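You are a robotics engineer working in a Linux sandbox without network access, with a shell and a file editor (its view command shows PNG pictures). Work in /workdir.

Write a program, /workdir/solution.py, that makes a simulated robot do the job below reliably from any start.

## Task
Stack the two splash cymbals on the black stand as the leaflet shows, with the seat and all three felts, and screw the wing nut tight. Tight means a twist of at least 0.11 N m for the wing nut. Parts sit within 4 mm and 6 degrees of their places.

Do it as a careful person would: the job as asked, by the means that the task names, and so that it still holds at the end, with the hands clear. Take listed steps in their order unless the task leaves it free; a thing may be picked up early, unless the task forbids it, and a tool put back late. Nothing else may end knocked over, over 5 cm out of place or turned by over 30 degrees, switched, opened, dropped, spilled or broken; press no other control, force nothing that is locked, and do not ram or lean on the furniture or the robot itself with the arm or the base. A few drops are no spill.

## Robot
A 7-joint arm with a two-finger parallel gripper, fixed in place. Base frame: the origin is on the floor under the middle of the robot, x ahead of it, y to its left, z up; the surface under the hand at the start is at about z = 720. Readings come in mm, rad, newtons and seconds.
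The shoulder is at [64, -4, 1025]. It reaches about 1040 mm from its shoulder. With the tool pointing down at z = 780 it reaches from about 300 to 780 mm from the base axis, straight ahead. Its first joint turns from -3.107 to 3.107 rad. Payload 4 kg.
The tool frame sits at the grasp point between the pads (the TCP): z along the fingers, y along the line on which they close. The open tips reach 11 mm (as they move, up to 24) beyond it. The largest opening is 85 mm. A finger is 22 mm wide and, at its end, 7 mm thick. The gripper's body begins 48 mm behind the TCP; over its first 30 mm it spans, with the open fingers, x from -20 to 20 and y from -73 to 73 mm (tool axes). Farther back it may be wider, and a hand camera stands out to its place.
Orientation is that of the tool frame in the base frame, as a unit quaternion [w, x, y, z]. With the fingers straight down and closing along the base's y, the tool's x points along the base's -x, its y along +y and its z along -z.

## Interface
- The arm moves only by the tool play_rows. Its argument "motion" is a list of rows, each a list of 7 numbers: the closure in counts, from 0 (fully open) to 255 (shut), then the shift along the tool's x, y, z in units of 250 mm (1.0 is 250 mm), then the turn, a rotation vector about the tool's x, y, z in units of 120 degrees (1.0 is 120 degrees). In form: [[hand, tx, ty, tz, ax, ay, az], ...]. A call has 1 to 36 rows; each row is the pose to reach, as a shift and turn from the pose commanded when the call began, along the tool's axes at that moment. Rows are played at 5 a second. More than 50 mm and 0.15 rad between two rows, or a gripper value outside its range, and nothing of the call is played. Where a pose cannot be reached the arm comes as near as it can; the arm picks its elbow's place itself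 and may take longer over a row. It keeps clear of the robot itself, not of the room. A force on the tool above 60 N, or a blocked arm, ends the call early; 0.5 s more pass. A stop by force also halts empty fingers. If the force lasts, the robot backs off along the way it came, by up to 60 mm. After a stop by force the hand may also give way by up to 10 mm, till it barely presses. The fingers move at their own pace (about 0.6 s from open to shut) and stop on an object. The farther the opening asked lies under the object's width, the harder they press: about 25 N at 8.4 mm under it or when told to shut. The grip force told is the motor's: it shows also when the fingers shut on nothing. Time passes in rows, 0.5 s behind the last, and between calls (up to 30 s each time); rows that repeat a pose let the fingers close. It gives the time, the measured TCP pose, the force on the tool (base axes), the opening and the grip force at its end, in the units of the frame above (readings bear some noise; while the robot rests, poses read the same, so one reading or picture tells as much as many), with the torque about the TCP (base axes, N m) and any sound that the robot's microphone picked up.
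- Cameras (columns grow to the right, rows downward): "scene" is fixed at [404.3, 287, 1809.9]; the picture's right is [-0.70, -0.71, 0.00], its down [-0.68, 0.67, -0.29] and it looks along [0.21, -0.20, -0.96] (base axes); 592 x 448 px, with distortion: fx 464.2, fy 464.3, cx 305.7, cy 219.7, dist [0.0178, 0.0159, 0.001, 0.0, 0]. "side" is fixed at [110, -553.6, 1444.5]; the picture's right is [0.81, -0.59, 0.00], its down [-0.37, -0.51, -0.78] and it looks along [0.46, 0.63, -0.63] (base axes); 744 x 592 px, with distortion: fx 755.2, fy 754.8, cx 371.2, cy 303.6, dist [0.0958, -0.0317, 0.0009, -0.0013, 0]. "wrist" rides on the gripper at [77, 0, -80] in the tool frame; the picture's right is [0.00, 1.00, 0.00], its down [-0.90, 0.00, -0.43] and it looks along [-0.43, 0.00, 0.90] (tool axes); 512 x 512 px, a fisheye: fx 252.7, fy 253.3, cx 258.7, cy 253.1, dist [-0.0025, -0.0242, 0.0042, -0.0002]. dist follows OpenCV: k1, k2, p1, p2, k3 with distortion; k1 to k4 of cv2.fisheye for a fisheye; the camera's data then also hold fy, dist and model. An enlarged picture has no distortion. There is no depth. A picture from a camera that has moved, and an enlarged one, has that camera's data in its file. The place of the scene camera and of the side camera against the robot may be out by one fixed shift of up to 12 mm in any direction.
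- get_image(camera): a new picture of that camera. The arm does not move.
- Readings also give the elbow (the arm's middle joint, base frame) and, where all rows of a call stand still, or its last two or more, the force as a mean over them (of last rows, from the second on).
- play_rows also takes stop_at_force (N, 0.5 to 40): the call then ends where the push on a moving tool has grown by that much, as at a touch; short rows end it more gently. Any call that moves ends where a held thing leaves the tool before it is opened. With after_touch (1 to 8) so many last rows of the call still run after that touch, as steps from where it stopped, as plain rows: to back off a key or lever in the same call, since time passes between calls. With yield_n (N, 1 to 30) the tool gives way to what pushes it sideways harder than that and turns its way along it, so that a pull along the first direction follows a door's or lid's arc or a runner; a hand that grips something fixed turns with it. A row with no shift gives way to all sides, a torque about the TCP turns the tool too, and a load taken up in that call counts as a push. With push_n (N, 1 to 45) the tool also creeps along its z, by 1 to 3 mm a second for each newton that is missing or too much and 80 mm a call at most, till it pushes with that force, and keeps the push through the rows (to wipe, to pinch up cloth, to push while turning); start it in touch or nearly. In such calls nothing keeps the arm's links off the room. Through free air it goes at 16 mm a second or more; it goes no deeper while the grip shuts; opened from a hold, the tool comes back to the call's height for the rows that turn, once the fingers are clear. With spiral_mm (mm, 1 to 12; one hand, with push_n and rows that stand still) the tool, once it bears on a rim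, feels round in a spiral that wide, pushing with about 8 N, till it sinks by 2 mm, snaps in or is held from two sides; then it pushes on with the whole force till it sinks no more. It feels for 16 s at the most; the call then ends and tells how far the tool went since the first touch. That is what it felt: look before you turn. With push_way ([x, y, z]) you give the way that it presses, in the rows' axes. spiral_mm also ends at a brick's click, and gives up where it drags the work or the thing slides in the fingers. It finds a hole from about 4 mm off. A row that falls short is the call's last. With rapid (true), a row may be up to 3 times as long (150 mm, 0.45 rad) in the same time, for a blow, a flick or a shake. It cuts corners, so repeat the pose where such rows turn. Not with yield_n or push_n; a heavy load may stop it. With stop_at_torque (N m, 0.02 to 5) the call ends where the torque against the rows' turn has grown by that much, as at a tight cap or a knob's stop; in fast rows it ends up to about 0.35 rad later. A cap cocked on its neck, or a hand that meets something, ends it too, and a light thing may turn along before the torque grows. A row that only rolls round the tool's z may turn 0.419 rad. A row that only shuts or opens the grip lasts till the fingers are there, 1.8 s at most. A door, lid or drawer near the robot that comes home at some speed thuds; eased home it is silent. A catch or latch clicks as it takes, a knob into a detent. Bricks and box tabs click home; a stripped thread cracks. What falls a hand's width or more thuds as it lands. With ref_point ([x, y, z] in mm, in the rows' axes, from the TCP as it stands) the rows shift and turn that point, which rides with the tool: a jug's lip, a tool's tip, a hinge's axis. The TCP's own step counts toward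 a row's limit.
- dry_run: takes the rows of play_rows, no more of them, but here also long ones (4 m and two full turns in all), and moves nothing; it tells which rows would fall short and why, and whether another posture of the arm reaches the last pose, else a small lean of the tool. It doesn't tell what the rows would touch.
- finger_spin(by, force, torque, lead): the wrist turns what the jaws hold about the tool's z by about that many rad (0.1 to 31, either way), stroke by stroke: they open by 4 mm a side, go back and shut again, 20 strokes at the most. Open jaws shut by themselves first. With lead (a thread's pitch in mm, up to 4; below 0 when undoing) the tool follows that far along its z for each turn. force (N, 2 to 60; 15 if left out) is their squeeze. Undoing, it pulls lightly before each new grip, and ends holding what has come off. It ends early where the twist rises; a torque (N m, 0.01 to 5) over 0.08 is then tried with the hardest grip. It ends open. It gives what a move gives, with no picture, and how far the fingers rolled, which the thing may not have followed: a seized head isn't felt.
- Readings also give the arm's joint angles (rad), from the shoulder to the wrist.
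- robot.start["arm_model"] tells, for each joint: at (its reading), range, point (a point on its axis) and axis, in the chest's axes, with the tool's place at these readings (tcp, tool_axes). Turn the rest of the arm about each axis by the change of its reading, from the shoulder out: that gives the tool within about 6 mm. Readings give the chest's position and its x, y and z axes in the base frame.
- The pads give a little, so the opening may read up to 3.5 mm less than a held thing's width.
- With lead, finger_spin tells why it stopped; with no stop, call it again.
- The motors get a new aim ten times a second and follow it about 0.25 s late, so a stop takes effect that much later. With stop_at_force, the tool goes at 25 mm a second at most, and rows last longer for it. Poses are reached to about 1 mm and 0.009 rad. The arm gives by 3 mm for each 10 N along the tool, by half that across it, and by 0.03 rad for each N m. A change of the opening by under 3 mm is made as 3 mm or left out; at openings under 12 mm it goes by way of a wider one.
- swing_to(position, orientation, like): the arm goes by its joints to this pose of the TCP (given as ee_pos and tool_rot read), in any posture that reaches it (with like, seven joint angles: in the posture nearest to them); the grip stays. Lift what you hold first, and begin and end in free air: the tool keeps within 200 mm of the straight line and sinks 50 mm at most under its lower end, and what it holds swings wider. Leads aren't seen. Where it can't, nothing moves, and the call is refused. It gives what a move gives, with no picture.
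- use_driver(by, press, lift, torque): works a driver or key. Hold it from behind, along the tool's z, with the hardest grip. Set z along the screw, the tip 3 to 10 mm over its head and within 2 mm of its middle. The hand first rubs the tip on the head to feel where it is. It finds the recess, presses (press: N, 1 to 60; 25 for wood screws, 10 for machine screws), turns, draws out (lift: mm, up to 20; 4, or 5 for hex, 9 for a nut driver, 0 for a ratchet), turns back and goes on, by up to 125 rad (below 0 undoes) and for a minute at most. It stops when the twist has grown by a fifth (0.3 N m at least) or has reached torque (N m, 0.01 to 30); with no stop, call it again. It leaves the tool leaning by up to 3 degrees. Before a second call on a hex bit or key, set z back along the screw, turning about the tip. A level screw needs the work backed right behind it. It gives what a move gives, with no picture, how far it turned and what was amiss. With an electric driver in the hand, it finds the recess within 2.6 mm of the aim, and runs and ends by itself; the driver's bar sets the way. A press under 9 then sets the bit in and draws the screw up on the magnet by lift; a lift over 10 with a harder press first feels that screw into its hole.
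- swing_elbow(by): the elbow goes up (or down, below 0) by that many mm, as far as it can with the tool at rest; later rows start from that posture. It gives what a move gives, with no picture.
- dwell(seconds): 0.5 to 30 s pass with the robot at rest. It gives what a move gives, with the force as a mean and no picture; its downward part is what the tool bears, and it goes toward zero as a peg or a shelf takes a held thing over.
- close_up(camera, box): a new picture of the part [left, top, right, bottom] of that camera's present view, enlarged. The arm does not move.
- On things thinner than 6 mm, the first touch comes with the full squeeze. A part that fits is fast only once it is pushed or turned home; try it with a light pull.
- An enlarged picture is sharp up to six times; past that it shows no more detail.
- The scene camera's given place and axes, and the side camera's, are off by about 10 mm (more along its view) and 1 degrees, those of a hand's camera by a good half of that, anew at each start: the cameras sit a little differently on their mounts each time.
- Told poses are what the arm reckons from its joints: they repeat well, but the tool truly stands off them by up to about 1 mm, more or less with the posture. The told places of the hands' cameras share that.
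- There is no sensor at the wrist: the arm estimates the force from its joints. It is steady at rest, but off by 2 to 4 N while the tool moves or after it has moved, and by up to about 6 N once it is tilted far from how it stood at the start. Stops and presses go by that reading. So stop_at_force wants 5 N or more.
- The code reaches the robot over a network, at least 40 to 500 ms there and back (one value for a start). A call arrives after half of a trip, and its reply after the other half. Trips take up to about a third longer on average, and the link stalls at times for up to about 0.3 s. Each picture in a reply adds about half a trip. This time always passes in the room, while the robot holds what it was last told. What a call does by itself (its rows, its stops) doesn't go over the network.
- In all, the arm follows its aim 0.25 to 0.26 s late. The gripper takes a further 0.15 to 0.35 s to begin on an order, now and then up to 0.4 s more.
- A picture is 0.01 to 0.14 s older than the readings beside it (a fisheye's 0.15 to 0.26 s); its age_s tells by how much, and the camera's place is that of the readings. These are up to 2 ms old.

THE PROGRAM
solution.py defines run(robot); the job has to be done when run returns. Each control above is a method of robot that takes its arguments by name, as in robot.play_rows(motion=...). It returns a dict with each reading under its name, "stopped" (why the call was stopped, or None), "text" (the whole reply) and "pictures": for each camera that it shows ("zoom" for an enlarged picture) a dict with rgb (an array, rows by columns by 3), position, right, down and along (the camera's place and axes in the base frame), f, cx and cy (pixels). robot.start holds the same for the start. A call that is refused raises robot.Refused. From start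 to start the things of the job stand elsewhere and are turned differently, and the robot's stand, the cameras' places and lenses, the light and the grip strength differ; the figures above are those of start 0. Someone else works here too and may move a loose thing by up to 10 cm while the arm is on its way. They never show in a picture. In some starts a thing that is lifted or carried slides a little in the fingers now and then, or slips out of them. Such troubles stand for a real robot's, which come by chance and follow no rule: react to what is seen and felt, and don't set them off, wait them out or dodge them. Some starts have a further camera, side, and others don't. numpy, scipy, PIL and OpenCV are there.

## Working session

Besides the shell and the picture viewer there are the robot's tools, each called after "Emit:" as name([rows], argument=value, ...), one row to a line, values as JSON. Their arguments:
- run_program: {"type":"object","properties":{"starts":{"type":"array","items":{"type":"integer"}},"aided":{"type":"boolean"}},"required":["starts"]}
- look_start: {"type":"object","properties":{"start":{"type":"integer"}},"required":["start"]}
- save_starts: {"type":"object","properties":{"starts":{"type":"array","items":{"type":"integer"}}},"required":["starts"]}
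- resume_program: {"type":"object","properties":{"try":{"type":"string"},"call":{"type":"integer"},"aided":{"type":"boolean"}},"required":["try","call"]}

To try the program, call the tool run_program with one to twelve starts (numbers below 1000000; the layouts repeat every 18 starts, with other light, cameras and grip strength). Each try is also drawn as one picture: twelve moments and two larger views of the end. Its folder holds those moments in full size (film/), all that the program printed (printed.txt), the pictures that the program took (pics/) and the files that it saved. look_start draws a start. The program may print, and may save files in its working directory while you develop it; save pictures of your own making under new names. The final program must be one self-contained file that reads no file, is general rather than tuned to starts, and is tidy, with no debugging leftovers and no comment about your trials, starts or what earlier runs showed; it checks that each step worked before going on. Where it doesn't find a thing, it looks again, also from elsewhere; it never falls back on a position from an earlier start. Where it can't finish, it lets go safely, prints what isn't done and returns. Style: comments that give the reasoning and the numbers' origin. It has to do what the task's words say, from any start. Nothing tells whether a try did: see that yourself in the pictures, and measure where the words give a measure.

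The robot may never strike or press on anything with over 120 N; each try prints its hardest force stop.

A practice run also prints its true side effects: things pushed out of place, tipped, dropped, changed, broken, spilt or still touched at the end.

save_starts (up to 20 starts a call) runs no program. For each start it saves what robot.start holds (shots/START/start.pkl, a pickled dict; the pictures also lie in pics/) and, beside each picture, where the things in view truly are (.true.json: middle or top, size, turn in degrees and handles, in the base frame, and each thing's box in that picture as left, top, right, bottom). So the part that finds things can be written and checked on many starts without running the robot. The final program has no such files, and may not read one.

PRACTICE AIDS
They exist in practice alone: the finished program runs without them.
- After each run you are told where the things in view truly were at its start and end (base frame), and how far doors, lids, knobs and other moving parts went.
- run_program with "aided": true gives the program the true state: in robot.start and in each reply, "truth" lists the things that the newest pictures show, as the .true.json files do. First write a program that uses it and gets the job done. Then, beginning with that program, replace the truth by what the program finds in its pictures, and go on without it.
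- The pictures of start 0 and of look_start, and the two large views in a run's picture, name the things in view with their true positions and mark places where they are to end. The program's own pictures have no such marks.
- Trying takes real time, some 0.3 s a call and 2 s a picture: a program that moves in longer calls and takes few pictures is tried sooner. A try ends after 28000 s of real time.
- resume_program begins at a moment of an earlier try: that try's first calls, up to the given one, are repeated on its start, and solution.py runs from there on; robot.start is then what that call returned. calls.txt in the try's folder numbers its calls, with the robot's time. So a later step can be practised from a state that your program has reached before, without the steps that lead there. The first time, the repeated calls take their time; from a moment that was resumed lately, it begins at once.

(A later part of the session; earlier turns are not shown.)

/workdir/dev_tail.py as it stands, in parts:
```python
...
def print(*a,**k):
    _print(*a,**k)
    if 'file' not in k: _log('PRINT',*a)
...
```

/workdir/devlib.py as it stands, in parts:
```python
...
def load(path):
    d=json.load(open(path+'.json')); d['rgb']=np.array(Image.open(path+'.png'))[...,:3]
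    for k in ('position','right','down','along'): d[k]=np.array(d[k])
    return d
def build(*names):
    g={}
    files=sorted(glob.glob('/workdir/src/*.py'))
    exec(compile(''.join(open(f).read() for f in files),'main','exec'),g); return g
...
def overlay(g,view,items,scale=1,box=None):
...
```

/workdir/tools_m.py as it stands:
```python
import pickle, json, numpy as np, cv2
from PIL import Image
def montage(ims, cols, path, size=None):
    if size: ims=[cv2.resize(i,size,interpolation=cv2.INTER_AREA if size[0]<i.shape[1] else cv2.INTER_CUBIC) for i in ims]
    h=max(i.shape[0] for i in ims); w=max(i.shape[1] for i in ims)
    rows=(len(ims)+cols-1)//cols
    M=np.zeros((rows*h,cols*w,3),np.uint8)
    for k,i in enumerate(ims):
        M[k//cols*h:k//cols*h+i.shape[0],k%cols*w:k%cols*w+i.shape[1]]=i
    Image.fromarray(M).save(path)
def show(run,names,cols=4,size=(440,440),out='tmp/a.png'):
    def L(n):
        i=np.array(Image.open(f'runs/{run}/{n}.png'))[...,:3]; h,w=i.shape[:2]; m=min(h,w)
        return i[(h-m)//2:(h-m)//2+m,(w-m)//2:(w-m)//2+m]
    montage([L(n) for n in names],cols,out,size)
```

```bash
cd /workdir && cat > t35.py <<'E'
from devlib import *
g=build()
def mount(run):
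    fs=[f for f in sorted(glob.glob(f'runs/{run}/pics/*_wrist.png')) if '000_' not in f][:12]
    A=[load(f[:-4]) for f in fs]
    return g['calibrate']([dict(A[k+3],rgb=np.mean([p['rgb'] for p in A[k:k+4]],0)) for k in (0,4,8)])
def nuts(run,stand):
    m=mount(run); res=[]
    for f in sorted(glob.glob(f'runs/{run}/pics/*_zoom.json')):
        j=json.load(open(f)); p=np.array(j['position'])
        if not(935<p[2]<985 and 60<np.linalg.norm(p[:2]-stand)<95): continue
        v=g['View'](load(f[:-5]),m); seat=720+85+8+12.7*3+3
        F=max([g['find'](v,g['NUT'].rings,g['Fit']([*stand,z]),4,height=3.0) for z in (seat+1,seat+6,seat+11)],key=lambda f:f.support)
        res.append((f[-13:-10],round(F.support,2),round(g['gap'](F.foot,stand),1),round(F.foot[2],1),g['find_wings'](v,F)[0],round(g['bearing'](p[:2]-stand)),v,F))
    return m,res
if __name__=='__main__':
    m,res=nuts('038_start139',np.array([730,96.])); print(m[:3],len(res))
    for r in res[-12:]: print(r[:6])
    a=res[-1]
    m,res=nuts('038_start148',np.array([681,-7.])); print(m[:3],len(res)); w=sorted(res,key=lambda r:r[1])[0]; x=sorted(res,key=lambda r:-r[2])[0]
    print([r[:6] for r in sorted(res,key=lambda r:r[1])[:3]],[r[:6] for r in sorted(res,key=lambda r:-r[2])[:3]])
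    Image.fromarray(np.hstack([overlay(g,r[6],[(g['NUT'].rings,r[7])]) for r in (a,w,x)])).resize((1152,384)).save('tmp/v.png')
E
OMP_NUM_THREADS=1 python3 t35.py; tail -22 runs/038_start139/calls.txt | tr '\n' ';'
```

```text
[-4.75 -4.16  5.38] 45
('439', 0.84, 1.2, np.float64(854.8), 98.0, 99)
('445', 0.88, 2.2, np.float64(854.0), 98.0, -82)
('448', 0.86, 1.1, np.float64(855.1), 98.0, 98)
('454', 0.87, 2.3, np.float64(856.4), 98.0, -82)
('456', 0.89, 2.3, np.float64(856.0), 98.0, 99)
('462', 0.87, 0.6, np.float64(853.8), 28.0, 30)
('464', 0.89, 0.7, np.float64(853.5), 28.0, 28)
('469', 0.87, 1.2, np.float64(853.1), 2.0, 2)
('471', 0.87, 1.3, np.float64(853.3), 4.0, 2)
('478', 0.9, 1.8, np.float64(854.0), 154.0, -27)
('480', 0.84, 1.8, np.float64(853.9), 156.0, 155)
('485', 0.86, 1.2, np.float64(854.1), 154.0, 128)
[10.46 -3.2   3.57] 36
[('357', 0.81, 5.3, np.float64(860.3), 88.0, 88), ('355', 0.83, 2.8, np.float64(859.9), 88.0, -91), ('404', 0.83, 1.4, np.float64(855.8), 88.0, -90)] [('357', 0.81, 5.3, np.float64(860.3), 88.0, 88), ('365', 0.87, 4.7, np.float64(859.3), 90.0, 90), ('340', 0.9, 4.5, np.float64(860.6), 88.0, 87)]
417 717.8 s play_rows;418 719.7 s play_rows;419 721.1 s play_rows;420 723.0 s play_rows;421 723.1 s close_up;422 724.5 s play_rows;423 724.7 s close_up;424 725.9 s play_rows;425 727.9 s play_rows;426 728.8 s play_rows;427 730.6 s play_rows;428 732.7 s play_rows;429 732.8 s close_up;430 738.6 s play_rows;431 738.8 s close_up;432 740.0 s play_rows;433 742.0 s play_rows;434 743.5 s play_rows;435 746.2 s play_rows;436 746.3 s close_up;437 747.7 s play_rows;438 754.4 s swing_to;
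```

View /workdir/tmp/v.png

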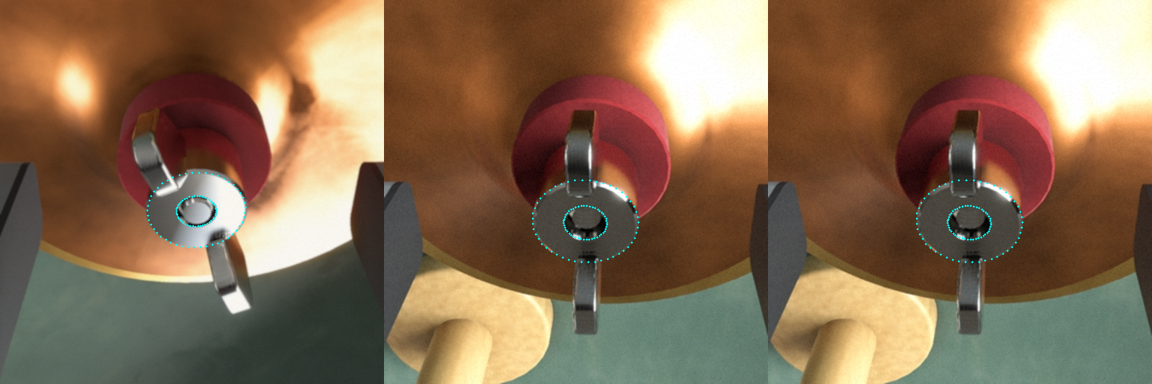

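```bash
cd /workdir && md5sum solution.py && wc -l solution.py && cp solution.py /tmp/final_solution.py && cat mk.sh && ls && ls -d */ | head -50
```

```text
1569aec17822ec2c9bfaf0b9ed48dc14  solution.py
1762 solution.py
#!/bin/bash
cd /workdir; cat src/*.py > main.py
if [ "$1" = final ]; then cp main.py solution.py; else cat main.py dev_tail.py $1 > solution.py; fi
python3 -c "import ast;ast.parse(open('solution.py').read())" && wc -l solution.py
chk.py
cym.py
dev_tail.py
devlib.py
drops.py
edit.py
exp.py
exp1.py
exp_post.py
lg.sh
lib0.py
m2.py
m3.py
main.py
meas.py
mk.sh
pics
runs
shots
sl.sh
slid.py
solution.py
src
src_v1
src_v2
src_v3
src_v4
src_v5
src_v6
src_v7
start0
t1.py
t10.py
t11.py
t12.py
t13.py
t14.py
t15.py
t16.py
t17.py
t18.py
t19.py
t2.py
t20.py
t21.py
t22.py
t23.py
t24.py
t25.py
t26.py
t27.py
t28.py
t29.py
t3.py
t30.py
t31.py
t32.py
t33.py
t34.py
t35.py
t4.py
t5.py
t6.py
t7.py
t8.py
t9.py
tmp
tools_m.py
x_cal.py
x_drop.py
x_drop2.py
x_felt.py
x_nut.py
x_res.py
x_seat.py
x_seat2.py
x_stand.py
pics/
runs/
shots/
src/
src_v1/
src_v2/
src_v3/
src_v4/
src_v5/
src_v6/
src_v7/
start0/
tmp/
```

```bash
cd /workdir && cat src/g_job.py
```

```text
# ---------------------------------------------------------------- the job

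TRAVEL = ROD_TOP + 65.0         # a TCP height at which a held seat still passes over the rod
# From the first pose the hand camera looks straight down on the whole table; the next two
# are a half turn apart, which shows how the camera is mounted.  The rest look behind things.
OVERLOOK = Pose([400, 0, 1060], from_above(0, 25))
MOUNT_LOOKS = (Pose([520, -60, 940], from_above(90)), Pose([520, 60, 940], from_above(-90)))
FAR_LOOKS = (Pose([660, -180, 1020], from_above(-15, 25)), Pose([620, 220, 1020], from_above(20, 25)),
             Pose([360, -200, 1000], from_above(-35, 15)), Pose([360, 200, 1000], from_above(35, 15)))
FARTHEST = 682.0                # from the shoulder, at which the upright hand still gets a seat over the rod
BOW = 7.3                       # slope of a cymbal near its rim
OVERLAP = 30.0                  # how far the 37 mm long pads reach in from a cymbal's rim
CLEAR = OVERLAP + 24.0          # how far back from there the fingers pass the rim freely


@dataclass
class Grip:
    thing: Thing
    pose: Pose
    width: float                # of the part, where the jaws take it
    opening: float
    lean: float
    room: float
    wide: bool                  # across a nut's wings or a seat's disc, which only serves to move it


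def way_up(pose):
    """How far back along the fingers the travelling height lies."""
    return max(TRAVEL - pose.position[2], 0) / -pose.axes[2, 2]


def approaches(thing, wide):
    """Groups of ways to take a small part, the best first, as (yaw, lean, roll, degrees askew)."""
    if thing.fallen:
        # From its sides, and with the hand over its top, a fallen part can be stood up again.
        along = [(bearing(-thing.fit.axis) + off, off) for off in (0, -8, 8)]
        for lean, roll in ((15, 0), (5, 0), (50, 180), (42, 180)):
            yield [(yaw, lean, roll, off) for yaw, off in along]
    if thing.fallen and thing.part is SEAT:
        yaws = along + [(yaw + 180, off) for yaw, off in along if wide]
    elif thing.fallen or thing.part is not NUT:
        yaws = [(yaw, 0) for yaw in range(0, 360, 10)]
    elif wide:
        yaws = [(thing.wings + off + side, off) for off in (0, -8, 8) for side in (90, -90)]
    else:
        # The wings have to stay between the jaws; they have 36 degrees of play there.
        yaws = [(thing.wings + off + side, off) for off in (0, -12, 12, -24, 24) for side in (0, 180)]
    for lean in (0, 15, 25, 35, 45, 52, 58):
        yield [(yaw, lean, roll, off) for yaw, off in yaws for roll in ((180, 0) if lean else (180,))]


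def plan_grip(bench, thing, wide=False):
    """The best grip on a small part that leaves room for the hand, or None."""
    part, tight = thing.part, []
    wide = wide or (thing.fallen and part is NUT)
    if part is SEAT and thing.fallen:
        # By its sleeve, or else by its disc, whose middle lies higher than the rim of the stand's base.
        width, from_foot, tips = (2 * part.radius, 4, 13.6) if wide else (part.width, 30, 1.5)
    elif wide:
        # One wing of a fallen nut may lie on the table, so the finger tips have to skim that.
        width, from_foot, tips = SPAN, 16, 0.0 if thing.fallen else 6.0
    else:
        width, from_foot, tips = part.width, 0, part.tips
    opening = width + 16 if wide else part.opening
    spot, hand = at(thing.fit.point(from_foot), TABLE), hand_points(opening)
    for group in approaches(thing, wide):
        options = []
        for yaw, lean, roll, askew in group:
            # The grip's middle lies 6 mm up the pads; a leaning finger's corner reaches lower.
            height = tips + 11 * np.sin(np.radians(lean)) + 6 * np.cos(np.radians(lean))
            pose = Pose(spot + height * UP, from_above(yaw, lean, roll)).back(tip_reach(width) - 6)
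            path = [pose.back(d) for d in np.linspace(0, way_up(pose), 14)]
            failures = sum(pose.distance(other) < 75 for other in bench.failed)
            if failures < 2 and joint_margin(path) > 0:
                carried = part_points(part, Fit(pose.inside(thing.place), pose.axes[2]))
                room = min(bench.room(path, hand, thing), bench.room(path[1:], carried, thing) + 3)
                merit = min(room, 15) + 8 * bench.shows(thing, pose) - abs(posture([pose])[0, 6]) - abs(askew) / 8
                options.append((merit, Grip(thing, pose, width, opening, lean, room, wide)))
        roomy = [option for option in options if option[1].room > 7]
        if roomy:
            return max(roomy, key=lambda option: option[0])[1]
        tight += [grip for _, grip in options if grip.room > 2.5]
    if not tight and not wide and (part is NUT or thing.fallen):
        return plan_grip(bench, thing, True)
    return max(tight, key=lambda grip: grip.room - grip.lean / 15, default=None)


class Job:
    def __init__(self, robot):
        self.arm = Arm(robot)
        self.eyes = Eyes(robot, self.arm)
        self.bench = Bench(self.eyes)
        self.load = None        # the thing in the jaws, with its fit in the tool frame
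        self.pinched = None     # the pose in which the last cymbal was taken, and the place of its hole

    # ------------------------------------------------------------ getting about

    def held(self):
        """The load's fit in the base frame."""
        return Fit(self.arm.pose.outside(self.load.fit.foot), self.arm.pose.axes @ self.load.fit.axis)

    def hold(self, part, fit):
        pose = self.arm.pose
        self.load = Thing(part, Fit(pose.inside(fit.foot), fit.axis @ pose.axes))

    def body(self):
        """Points of the hand and its load, in the tool frame."""
        load = [part_points(self.load.part, self.load.fit)] if self.load else []
        return np.concatenate([hand_points(self.arm.width), *load])

    def rise(self):
        """To the travelling height: straight up where that is free, else back along the fingers."""
        aim = self.arm.aim
        if way_up(aim) > 3:
            path = aim.steps(aim.lifted(TRAVEL), 15)
            free = self.bench.room(path, hand_points(self.arm.width)) > 3 and joint_margin(path) > -0.1
            with suppress(OutOfReach):      # travel() checks the way on from wherever this ends
                self.arm.move(path[-1] if free else aim.back(way_up(aim)))

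    def travel(self, goal):
        """Go to a pose above the things, by a detour where the direct way is blocked."""
        arm, bench, body = self.arm, self.bench, self.body()
        if arm.aim.distance(goal) < 60:
            return None if arm.aim.distance(goal) < 3 else arm.move(goal)
        needed = min(15, bench.room([arm.pose], body) - 2, bench.room([goal], body) - 2)
        middle = tool_pose((arm.reply["joint angles"] + posture([goal])[0]) / 2)
        detours = [[middle.moved([-pull, 0, rise])] for pull in (0, 70, 140, 210) for rise in (0, 70)]
        for stops in [[], *detours, [OVERLOOK]]:
            path = swing_path(arm.reply["joint angles"], *posture([*stops, goal]))
            if joint_margin([*stops, goal]) > -0.1 and bench.room(path, body) > needed:
                if all(arm.swing(stop) for stop in [*stops, goal]):
                    return None
        # With the elbow far out to one side a swing sinks low, whereas rows keep to a straight line.
        if arm.aim.distance(OVERLOOK) < 60 or bench.room(arm.aim.steps(OVERLOOK), body) < needed:
            raise OutOfReach("no free way for the hand")
        arm.move(OVERLOOK)
        return self.travel(goal)

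    def overlook(self):
        self.travel(OVERLOOK)
        if self.arm.opening < 85:
            self.arm.grip(85)
        self.bench.update(self.eyes.wide())

    def prepare(self):
        """Look the table over and learn how the hand camera is mounted."""
        for count in (4, 8, 16):
            views = []
            for pose in (OVERLOOK, *MOUNT_LOOKS):
                self.travel(pose)
                self.arm.move(self.arm.aim)     # a picture is up to 0.26 s old, so the arm has to have settled
                views.append(self.eyes.wide(count))
                if pose is OVERLOOK:
                    self.bench.update(views[0])
            mount = calibrate([view.picture for view in views])
            if mount is not None:
                self.eyes.mount["wrist"] = mount
                self.bench = Bench(self.eyes)
                self.bench.update(View(views[-1].picture, mount))
                return
        print("The hand camera's mount could not be measured; going on with its told place.")

    def lacking(self):
        """The parts that are neither on the stack nor known to be on the table, and the stand if it is not seen."""
        bench = self.bench
        missing = [part for part in ORDER if len(bench.every(part)) + bench.stack.count(part) < ORDER.count(part)]
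        return missing + [STAND] * (not bench.stand_seen)

    def looks(self):
        """Poses from which to see what the overlook does not: under the large cymbal, and behind things."""
        if LARGE in self.bench.stack and self.bench.stand is not None:
            ahead = bearing(self.bench.stand - SHOULDER)
            for yaw in ahead + np.array([150, 90, 30, -30, -90, -150]):
                yield Pose(at(self.bench.stand + 130 * rot("z", yaw)[:, 0], TRAVEL), from_above(yaw))
        yield from FAR_LOOKS

    def survey(self):
        """Look from other places than the overlook for as long as something is not found."""
        for pose in self.looks():
            if self.lacking() and joint_margin([pose]) > 0 and self.bench.room([pose], hand_points(85)) > 20:
                with suppress(OutOfReach):
                    self.travel(pose)
                    self.bench.update(self.eyes.wide())
        if self.lacking():
            self.bench.dismissed = []       # one of them may have been the part after all
        if self.bench.stand is None:
            raise Trouble("the stand is not in sight")

    def slide_stand(self, reach):
        """Take the bare stand by its column and slide it till it is so far from the shoulder."""
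        arm, stand, others, options = self.arm, self.bench.stand, copy(self.bench), []
        others.stand, ahead = None, bearing(stand - SHOULDER)
        for side, yaw in product(range(-8, 9, 2), (0, -30, 30, -60, 60)):
            # With the grip 70 mm up and a lean of 30 degrees, the palm stays 10 mm from the rod.
            pose = Pose(stand + 70 * UP, from_above(ahead + yaw, 30)).back(tip_reach(STAND.width) - 12)
            end = pose.moved(at(SHOULDER + reach * rot("z", ahead + side)[:, 0] - stand, 0))
            path = [stop.back(d) for stop in pose.steps(end, 15) for d in np.linspace(0, way_up(pose), 6)]
            base = pose.inside(part_points(STAND, Fit(stand + 2 * UP)))
            room = min(others.room(path, hand_points(STAND.opening)), others.room(pose.steps(end, 15), base))
            if room > 3 and joint_margin(path) > 0:
                options.append((min(room, 20) - pose.distance(end) / 3, pose, end))
        if not options:
            raise OutOfReach("the stand is too far away")
        _, pose, end = max(options, key=lambda option: option[0])
        self.travel(pose.back(way_up(pose)))
        arm.move(pose.back(90), opening=STAND.opening)
        if arm.feel(pose, 8):
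            raise Trouble("the fingers met something at the stand")
        arm.grip(0)
        if abs(arm.width - STAND.width) < 4:
            arm.feel(end, 25)
        arm.grip(STAND.opening)
        arm.move(arm.aim.back(way_up(arm.aim)))
        self.overlook()

    # ------------------------------------------------------------ the small parts

    def sight(self, thing, search, least):
        """Find a small part afresh where a grip on it was planned.  Gives how far off that it is."""
        if not self.bench.shows(thing, self.arm.pose):
            return np.zeros(3)
        view = self.eyes.close(thing.place + 15 * UP, thing.part.radius + search + 8)
        seen, was = self.bench.identify(view, thing.part, thing.place, search, least), copy(thing)
        if not seen:
            self.bench.forget(thing)
            raise Trouble(f"the {thing.part.name} is no longer where it was")
        thing.fit, thing.wings = seen.fit, seen.wings
        tipped = np.degrees(np.linalg.norm(tipping(seen.fit.axis, was.fit.axis)))
        if gap(seen.place, was.place) > search - 3 or abs(wrap(seen.wings - was.wings, 180)) > 14 or tipped > 22:
            raise Trouble(f"the {thing.part.name} has moved")
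        return seen.place - was.place

    def pick(self, grip, keep=False):
        """Take a small part up: to the travelling height to keep it, else just off the table."""
        thing, pose, arm, bench = grip.thing, grip.pose, self.arm, self.bench
        part = thing.part
        bench.failed.append(pose)           # until it has worked
        self.travel(pose.back(way_up(pose)))
        arm.move(pose.back(55), opening=grip.opening)
        pose = pose.moved(self.sight(thing, 14, 0.55))
        bench.touched.add(part)
        arm.move(pose.back(32))
        if arm.feel(pose, 8) and arm.pose.distance(pose) > 4:
            raise Trouble(f"the fingers met something beside the {part.name}")
        self.sight(thing, 7, 0.4)           # the fingers now hide a part of it
        bench.things.remove(thing)          # from here on it is held, or has to be sought anew
        if grip.wide:
            # Slowly, and no farther than for the full squeeze: wings that slip would shoot the nut out.
            arm.play([arm.aim] * 9, grip.width + np.array([9, 6, 3, 0, -3, -6, -9, -9, -9]))
        if not grip.wide or arm.width < grip.width - 7:
            arm.grip(0)
        widest = grip.width + (5 if grip.wide else 3)
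        if not 0.6 * part.width < arm.width < widest:       # a felt squashes to 0.7 of its width
            raise Trouble(f"the jaws missed the {part.name}")
        self.hold(part, thing.fit)
        self.load.fit.foot[1] -= self.load.fit.point(12)[1]     # the jaws have centred it
        arm.move(pose.back(12), pose.back(way_up(pose) if keep else 45 / -pose.axes[2, 2]), pace=30)
        bench.failed.clear()

    def holding_pose(self, foot, yaw, tilt=0.0):
        """The pose that has the load's foot at a place, its axis at most so far from upright,
        and the tool turned to a yaw."""
        held = self.held()
        righting = tipping(held.axis, UP) * max(1 - tilt / max(held.tilt, 0.01), 0)
        axes = rotvec(righting) @ self.arm.pose.axes
        axes = rot("z", yaw - bearing(np.cross(axes[:, 1], -UP))) @ axes
        return Pose(foot - axes @ self.load.fit.foot, axes)

    def plan_yaw(self, foot, rise, tilt=0.0, wrist=0.0, direct=False):
        """The yaw with room for lowering the load to a place, near a wrist angle (rad), or None.
        With direct, the straight way from here to the top of that descent has to be free too."""
        body, hand, options = self.body(), hand_points(self.arm.width + 16), []
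< truncated lines 274-466 >
...ck(CLEAR).lifted(z) for z in np.linspace(lay.position[2], 1000, 5)]
                margin = joint_margin(path)
                if margin > 0:
                    hand = hand_points(14)
                    room = bench.room(path, hand[hand[:, 2] < -30], thing)
                    lays.append((min(room, 25) + 40 * min(margin, 0.25), room, yaw, flip, lay))
        pairs = [(take[0] + lay[0] - 0.05 * abs(take[2] - lay[2]), take, lay)
                 for take in takes for lay in lays if take[3] == lay[3] and min(take[1], lay[1]) > 6]
        for _, take, lay in sorted(pairs, key=lambda pair: -pair[0])[:40]:
            swings = swing_path(*posture([lay[4].back(CLEAR).lifted(1000), OVERLOOK, take[4].back(CLEAR).lifted(1000)]))
            carry = take[4].lifted(940).steps(lay[4].lifted(930))
            if bench.room(swings, hand_points(85)) > 10 and joint_margin(carry) > -0.05:
                return take[4], take[5], lay[4], take[6]
        return None

    def aim_scene_camera(self):
        """Correct the scene camera so that it sees the rod's tip where the hand camera did."""
        self.eyes.mount["scene"] = np.zeros(6)
        view = self.eyes.close(at(self.bench.stand, self.bench.level()), 70, "scene")
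        tip, below = self.find_rod(view, 45)
        if below.support < 0.35:
            raise Trouble("the stand is not where it was")
        seen = tip if tip.support > 0.4 else below
        self.eyes.mount["scene"][:3] = at(self.bench.stand - seen.foot, 0) @ view.axes

    def see_cymbal(self, part, guess, search, sags=(0,)):
        """A cymbal at the fingers, which may hang from them by some angle more than guessed.
        The scene camera has it in full view, where the hand camera sees it edge-on."""
        view = self.eyes.close(guess.point(-15), part.radius + search + 8, "scene")
        fits = []
        for sag in sags:
            turn = rotvec(np.radians(sag) * unit(np.cross(UP, self.arm.pose.axes[:, 2])))
            foot = self.arm.pose.position + turn @ (guess.foot - self.arm.pose.position)
            fits.append(find(view, part.rings, Fit(foot, turn @ guess.axis), search, tilt=6.0))
            if fits[-1].support > 0.65:
                break
        return max(fits, key=lambda fit: fit.support), view

    def lift_cymbal(self, part):
        """Take a cymbal off its rest.  Gives the pose in which to lay it on."""
        arm, bench = self.arm, self.bench
        if not bench.every(part):
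            raise Trouble(f"the {part.name} is not on its rest")
        thing = bench.every(part)[0]

        def look():
            return find(self.eyes.close(thing.fit.point(-15), part.radius + 15), part.rings, thing.fit, 6, tilt=2.0)

        self.travel(OVERLOOK)
        thing.fit = look()
        plan = self.plan_cymbal(thing)
        if not plan:
            raise Trouble(f"no room to take the {part.name}")
        take, fit, lay, opening = plan
        self.travel(take.back(CLEAR).lifted(1000))
        arm.move(take.back(CLEAR).lifted(890), opening=opening)
        there = look()
        self.aim_scene_camera()
        before = self.see_cymbal(part, thing.fit, 20)[0]
        if there.support < 0.35 or gap(there.foot, thing.fit.foot) > 18:    # so flat a view errs by up to 12 mm
            raise Trouble(f"the {part.name} has moved")
        arm.move(take.back(CLEAR))
        if arm.feel(take, 8, 8):
            raise Trouble(f"the fingers met something at the {part.name}")
        if before.support > 0.55 and gap(self.see_cymbal(part, before, 10)[0].foot, before.foot) > 3:
            raise Trouble(f"the {part.name} has moved")
        arm.play([arm.aim] * 11, np.r_[np.linspace(opening, 0, 8), 0, 0, 0])
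        if not 0.6 < arm.width < 5:
            raise Trouble(f"the jaws missed the {part.name}")
        bench.things.remove(thing)
        self.hold(part, fit)
        bench.touched.add(part)
        self.pinched = take, (before if before.support > 0.55 else thing.fit).foot
        arm.move(take.moved(24 * UP), pace=6)
        arm.move(take.lifted(940), pace=20)
        return lay

    def see_held_cymbal(self):
        """Measure how the cymbal sits in the jaws; it sags and may slide.  Unseen, it is taken as it was."""
        part, pose = self.load.part, self.arm.pose
        fit, view = self.see_cymbal(part, self.held(), 22, (0, 8, 16, -8))
        if fit.support > 0.38:
            # One picture gives no height, but the rim has to pass between the pads.
            rim = ring_points(fit, part.radius - 10, part.rings[0][1] + 0.8)[0]
            pinched = pose.inside(rim[np.linalg.norm(rim - pose.position, axis=1).argmin()])
            fit.foot = view.slide(fit.foot, fit.foot[2] - pinched[1] * pose.axes[2, 1])
            self.hold(part, fit)

    def centre_cymbal(self, place, z):
        """Bring the cymbal's hole to a height over a place; it has 1.25 mm of play on the sleeve."""
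        for _ in range(4):
            miss = at(place, z) - self.held().foot
            if np.hypot(*miss[:2]) < 1.2 and abs(miss[2]) < 3:
                return
            self.arm.feel(self.arm.aim.moved(miss))
            self.see_held_cymbal()

    def lay_cymbal(self, lay):
        arm = self.arm
        arm.move(lay.lifted(930), pace=30)
        if self.bench.look_at_stand(self.bench.stand).support < 0.25:      # the held cymbal hides a part of it
            raise Trouble("the stand is not where it was")
        self.see_held_cymbal()
        self.centre_cymbal(self.bench.stand, ROD_TOP + 8)
        for _ in range(3):
            self.centre_cymbal(self.bench.stand, ROD_TOP - 10)
            arm.feel(arm.aim.moved((self.bench.level() + 4 - self.held().foot[2]) * UP), pace=4)
            self.see_held_cymbal()
            if self.held().foot[2] < SLEEVE_TOP - 2:
                break
        self.leave_cymbal()

    def return_cymbal(self):
        """Lower the cymbal onto the pin of its rest again."""
        arm, (take, place) = self.arm, self.pinched
        arm.move(arm.aim.lifted(940), take.lifted(940), take.moved(30 * UP), pace=20)
        self.see_held_cymbal()
        self.centre_cymbal(place, self.held().foot[2])
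        arm.feel(arm.aim.lifted(take.position[2]))

    def leave_cymbal(self):
        """The rim sinks onto the lower finger, and slides off it as the hand backs out."""
        self.let_go(max(14, self.arm.opening))
        self.arm.move(self.arm.aim.back(CLEAR), pace=6)
        self.arm.move(self.arm.aim.lifted(1000))

    # ------------------------------------------------------------ the wing nut

    def turn(self, centre, degrees, lead=0.0, **limits):
        """Turn the hand clockwise about the rod, 8 degrees a row."""
        start = self.arm.aim
        turns = np.linspace(0, degrees, int(abs(degrees) / 8) + 2)[1:]
        return self.arm.play([Pose(centre + rot("z", -a) @ (start.position - centre) - lead * a / 360 * UP,
                                   rot("z", -a) @ start.axes) for a in turns], **limits)

    def find_nut(self):
        """The nut on the rod and its wings, at whichever height down to its seat it fits best."""
        stand, seat = self.bench.stand, self.bench.level(len(ORDER) - 1)
        view = self.eyes.close(at(stand, seat + 17), 38)
        fits = [find(view, NUT.rings, Fit(at(stand, z)), 4, height=3.0) for z in (seat + 1, seat + 6, seat + 11)]
        nut = max(fits, key=lambda fit: fit.support)
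        if nut.support < 0.7 or gap(nut.foot, stand) > 8:      # beside the rod it would be 14 mm off
            return None
        return Thing(NUT, nut, find_wings(view, nut)[0])

    def screw_down(self):
        """Half turns with the jaws on the nut's body, till it no longer follows them.

        The arm reads a twist only to about 0.2 N m, so the proof is taken from the pads: they slip
        on the round body at 0.3 to 0.5 N m, well over the 0.11 asked for.  That also keeps the last
        turn from straining the thread or dragging the stand round."""
        arm, bench = self.arm, self.bench
        seat = bench.level(len(ORDER) - 1)
        ahead = bearing(bench.stand - SHOULDER)

        def wind_back(nut):
            """Roll the open hand as far back as the wrist allows, with the wings between the jaws."""
            start, goal = wrap(bearing(arm.aim.axes[:, 0]) - ahead), wrap(nut.wings - ahead - 60, 180) + 60
            place = at(nut.fit.foot, max(nut.fit.foot[2], seat) + 5 + tip_reach(NUT.width))
            count = int(abs(goal - start) / 8) + 2
            arm.play([Pose(place, from_above(ahead + yaw)) for yaw in [*np.linspace(start, goal, count), goal]], 70)
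            return goal

        self.travel(Pose(at(bench.stand, TRAVEL), from_above(ahead)))
        arm.grip(70)
        if arm.feel(arm.aim.lifted(ROD_TOP + 24), 9):
            raise Trouble("the fingers met something beside the wing nut")
        nut, resisted = self.find_nut(), False
        for _ in range(36):     # the 9 turns down to the felt take about 18 strokes
            if not nut:
                raise Trouble("the wing nut is not to be seen on the rod")
            stroke = wind_back(nut) + 90
            # Seen from the two ends of a stroke, the camera's errors cancel.
            before = self.find_nut() or nut
            centre = (nut.fit.foot + before.fit.foot) / 2
            bench.stand = at(centre, TABLE)
            arm.move(Pose(at(centre, arm.aim.position[2]), arm.aim.axes))
            arm.grip(0)
            gripped = abs(arm.width - NUT.width) < 4
            testing = gripped and resisted
            if testing:
                self.turn(centre, 26)       # within the wings' play between the jaws
            elif gripped:
                # A first small turn takes up the joints' friction, which would read as a twist.
                twist = arm.twist
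                self.turn(centre, 7)
                # Until the thread has surely taken, the nut is pressed down instead of followed.
                press = {"push_n": 5} if centre[2] > ROD_TOP - 8 else {"lead": PITCH}
                resisted = arm.twist - twist > 0.25 or self.turn(centre, stroke - 7, stop_at_torque=0.22, **press)
            arm.grip(70)
            nut = self.find_nut()
            if testing and nut:
                followed = abs(wrap(before.wings - nut.wings, 180))
                if followed < 11 and centre[2] > seat + 6:
                    raise Trouble("it sticks on the thread")
                if followed < 11:
                    return
                resisted = followed < 19
        raise Trouble("the wing nut does not get tight")

    # ------------------------------------------------------------ the whole

    def is_on(self, part):
        """Whether the next part lies in its place.  A felt that has caught on the sleeve is freed."""
        arm, bench = self.arm, self.bench
        ahead = bearing(bench.stand - SHOULDER)
        if part in CYMBALS:
            self.travel(OVERLOOK)
        elif np.linalg.norm(arm.pose.position - at(bench.stand, TRAVEL)) > 15:
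            self.travel(Pose(at(bench.stand, TRAVEL), from_above(ahead)))
        if part is NUT:
            return self.find_nut() is not None
        for turn in (0, 90, 45, None):
            view = self.eyes.close([at(bench.stand, bench.level()), at(bench.stand, ROD_TOP)], part.radius + 14)
            tip, fit = self.find_rod(view, part=part)
            if part in CYMBALS:
                # A felt's hole would pass for its own, so the rim alone counts.  On the large cymbal,
                # glare may take two thirds of the small one's.
                return fit.tilt < 10 and find(view, part.rings[:1], fit, 2.0).support > (0.24 if part is SMALL else 0.4)
            threaded = tip.support > 0.35 and gap(tip.foot, fit.foot) < 2.5
            if fit.support > 0.45 and fit.tilt < 10 and threaded and (part is not FELT or is_red(view, fit)):
                return True
            heights = np.arange(bench.level(), SLEEVE_TOP + 5, 4)
            if turn is None or part is not FELT or not any(is_red(view, Fit(at(bench.stand, z))) for z in heights):
                return False
            # Closing the jaws round it centres it, and it drops as they open.
            pose = Pose(at(bench.stand, SLEEVE_TOP + tip_reach(FELT.width)), from_above(ahead + turn))
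            self.travel(pose.lifted(TRAVEL))
            arm.grip(60)
            arm.feel(pose)
            arm.grip(0)
            arm.grip(60)
            arm.move(pose.lifted(TRAVEL))

    def withdraw(self):
        """Get the hand out and up, with anything that it still holds put down."""
        arm = self.arm
        if self.load:
            arm.grip(0)
            if arm.width < 0.6:
                self.load = None
        if arm.pose.axes[2, 2] > -0.5:
            if self.load:
                self.return_cymbal()
            self.leave_cymbal()
            return
        if not self.load and arm.width > arm.opening + 3:
            arm.grip(min(arm.width + 14, 85))
        self.rise()
        if self.load:
            self.put_down()

    def add(self, part):
        """Put the next part on the stack.  After a slip or a miss it is sought and taken again."""
        for attempt in range(15):
            try:
                if attempt:
                    self.withdraw()
                self.overlook()
                if self.bench.stand_seen and not self.bench.stack and gap(self.bench.stand, SHOULDER) > FARTHEST:
                    self.slide_stand(FARTHEST - 10)
                # A step that was cut short may still have left the part in its place.
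                if not (attempt and part in self.bench.touched and part in self.lacking() and self.is_on(part)):
                    self.survey()
                    if part is LARGE:
                        self.gather()
                    if part in CYMBALS:
                        self.lay_cymbal(self.lift_cymbal(part))
                    else:
                        self.take(part)
                        self.thread(part)
                    if not self.is_on(part):
                        raise Trouble("it is not in its place")
                if part is NUT:
                    self.screw_down()
                self.bench.stack.append(part)
                return
            except (Trouble, self.arm.robot.Refused) as trouble:
                print(f"With the {part.name}: {trouble}.  Looking again.")
        raise Trouble(f"the {part.name} could not be put on")


def run(robot):
    job = Job(robot)
    try:
        job.prepare()
        for part in ORDER:
            job.add(part)
        print("The stack is complete and the wing nut is tight.")
    except (Trouble, robot.Refused) as trouble:
        left = ", ".join(part.name for part in ORDER[len(job.bench.stack):])
        print(f"Stopped: {trouble}.  Not in place: {left}.  The wing nut is not tight.")
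    with suppress(Trouble, robot.Refused):
        job.withdraw()
        job.travel(OVERLOOK)
```

```bash
cd /workdir && ls runs | tail -15 && ls runs/038_start139 && tail -25 runs/038_start139/calls.txt | cut -c1-220 && cat runs/038_start139/printed.txt | tail -20 | cut -c1-300
```

```text
037_start115
037_start128
037_start135
038_start128
038_start138
038_start139
038_start140
038_start141
038_start142
038_start143
038_start144
038_start145
038_start146
038_start147
038_start148
calls.txt
film
film.png
pics
printed.txt
solution.py
414 715.0 s close_up
415 716.5 s play_rows
416 716.6 s close_up
417 717.8 s play_rows
418 719.7 s play_rows
419 721.1 s play_rows
420 723.0 s play_rows
421 723.1 s close_up
422 724.5 s play_rows
423 724.7 s close_up
424 725.9 s play_rows
425 727.9 s play_rows
426 728.8 s play_rows
427 730.6 s play_rows
428 732.7 s play_rows
429 732.8 s close_up
430 738.6 s play_rows
431 738.8 s close_up
432 740.0 s play_rows
433 742.0 s play_rows
434 743.5 s play_rows
435 746.2 s play_rows
436 746.3 s close_up
437 747.7 s play_rows
438 754.4 s swing_to
With the wing nut: the wing nut has moved.  Looking again.
With the wing nut: the wing nut has moved.  Looking again.
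The stack is complete and the wing nut is tight.
```

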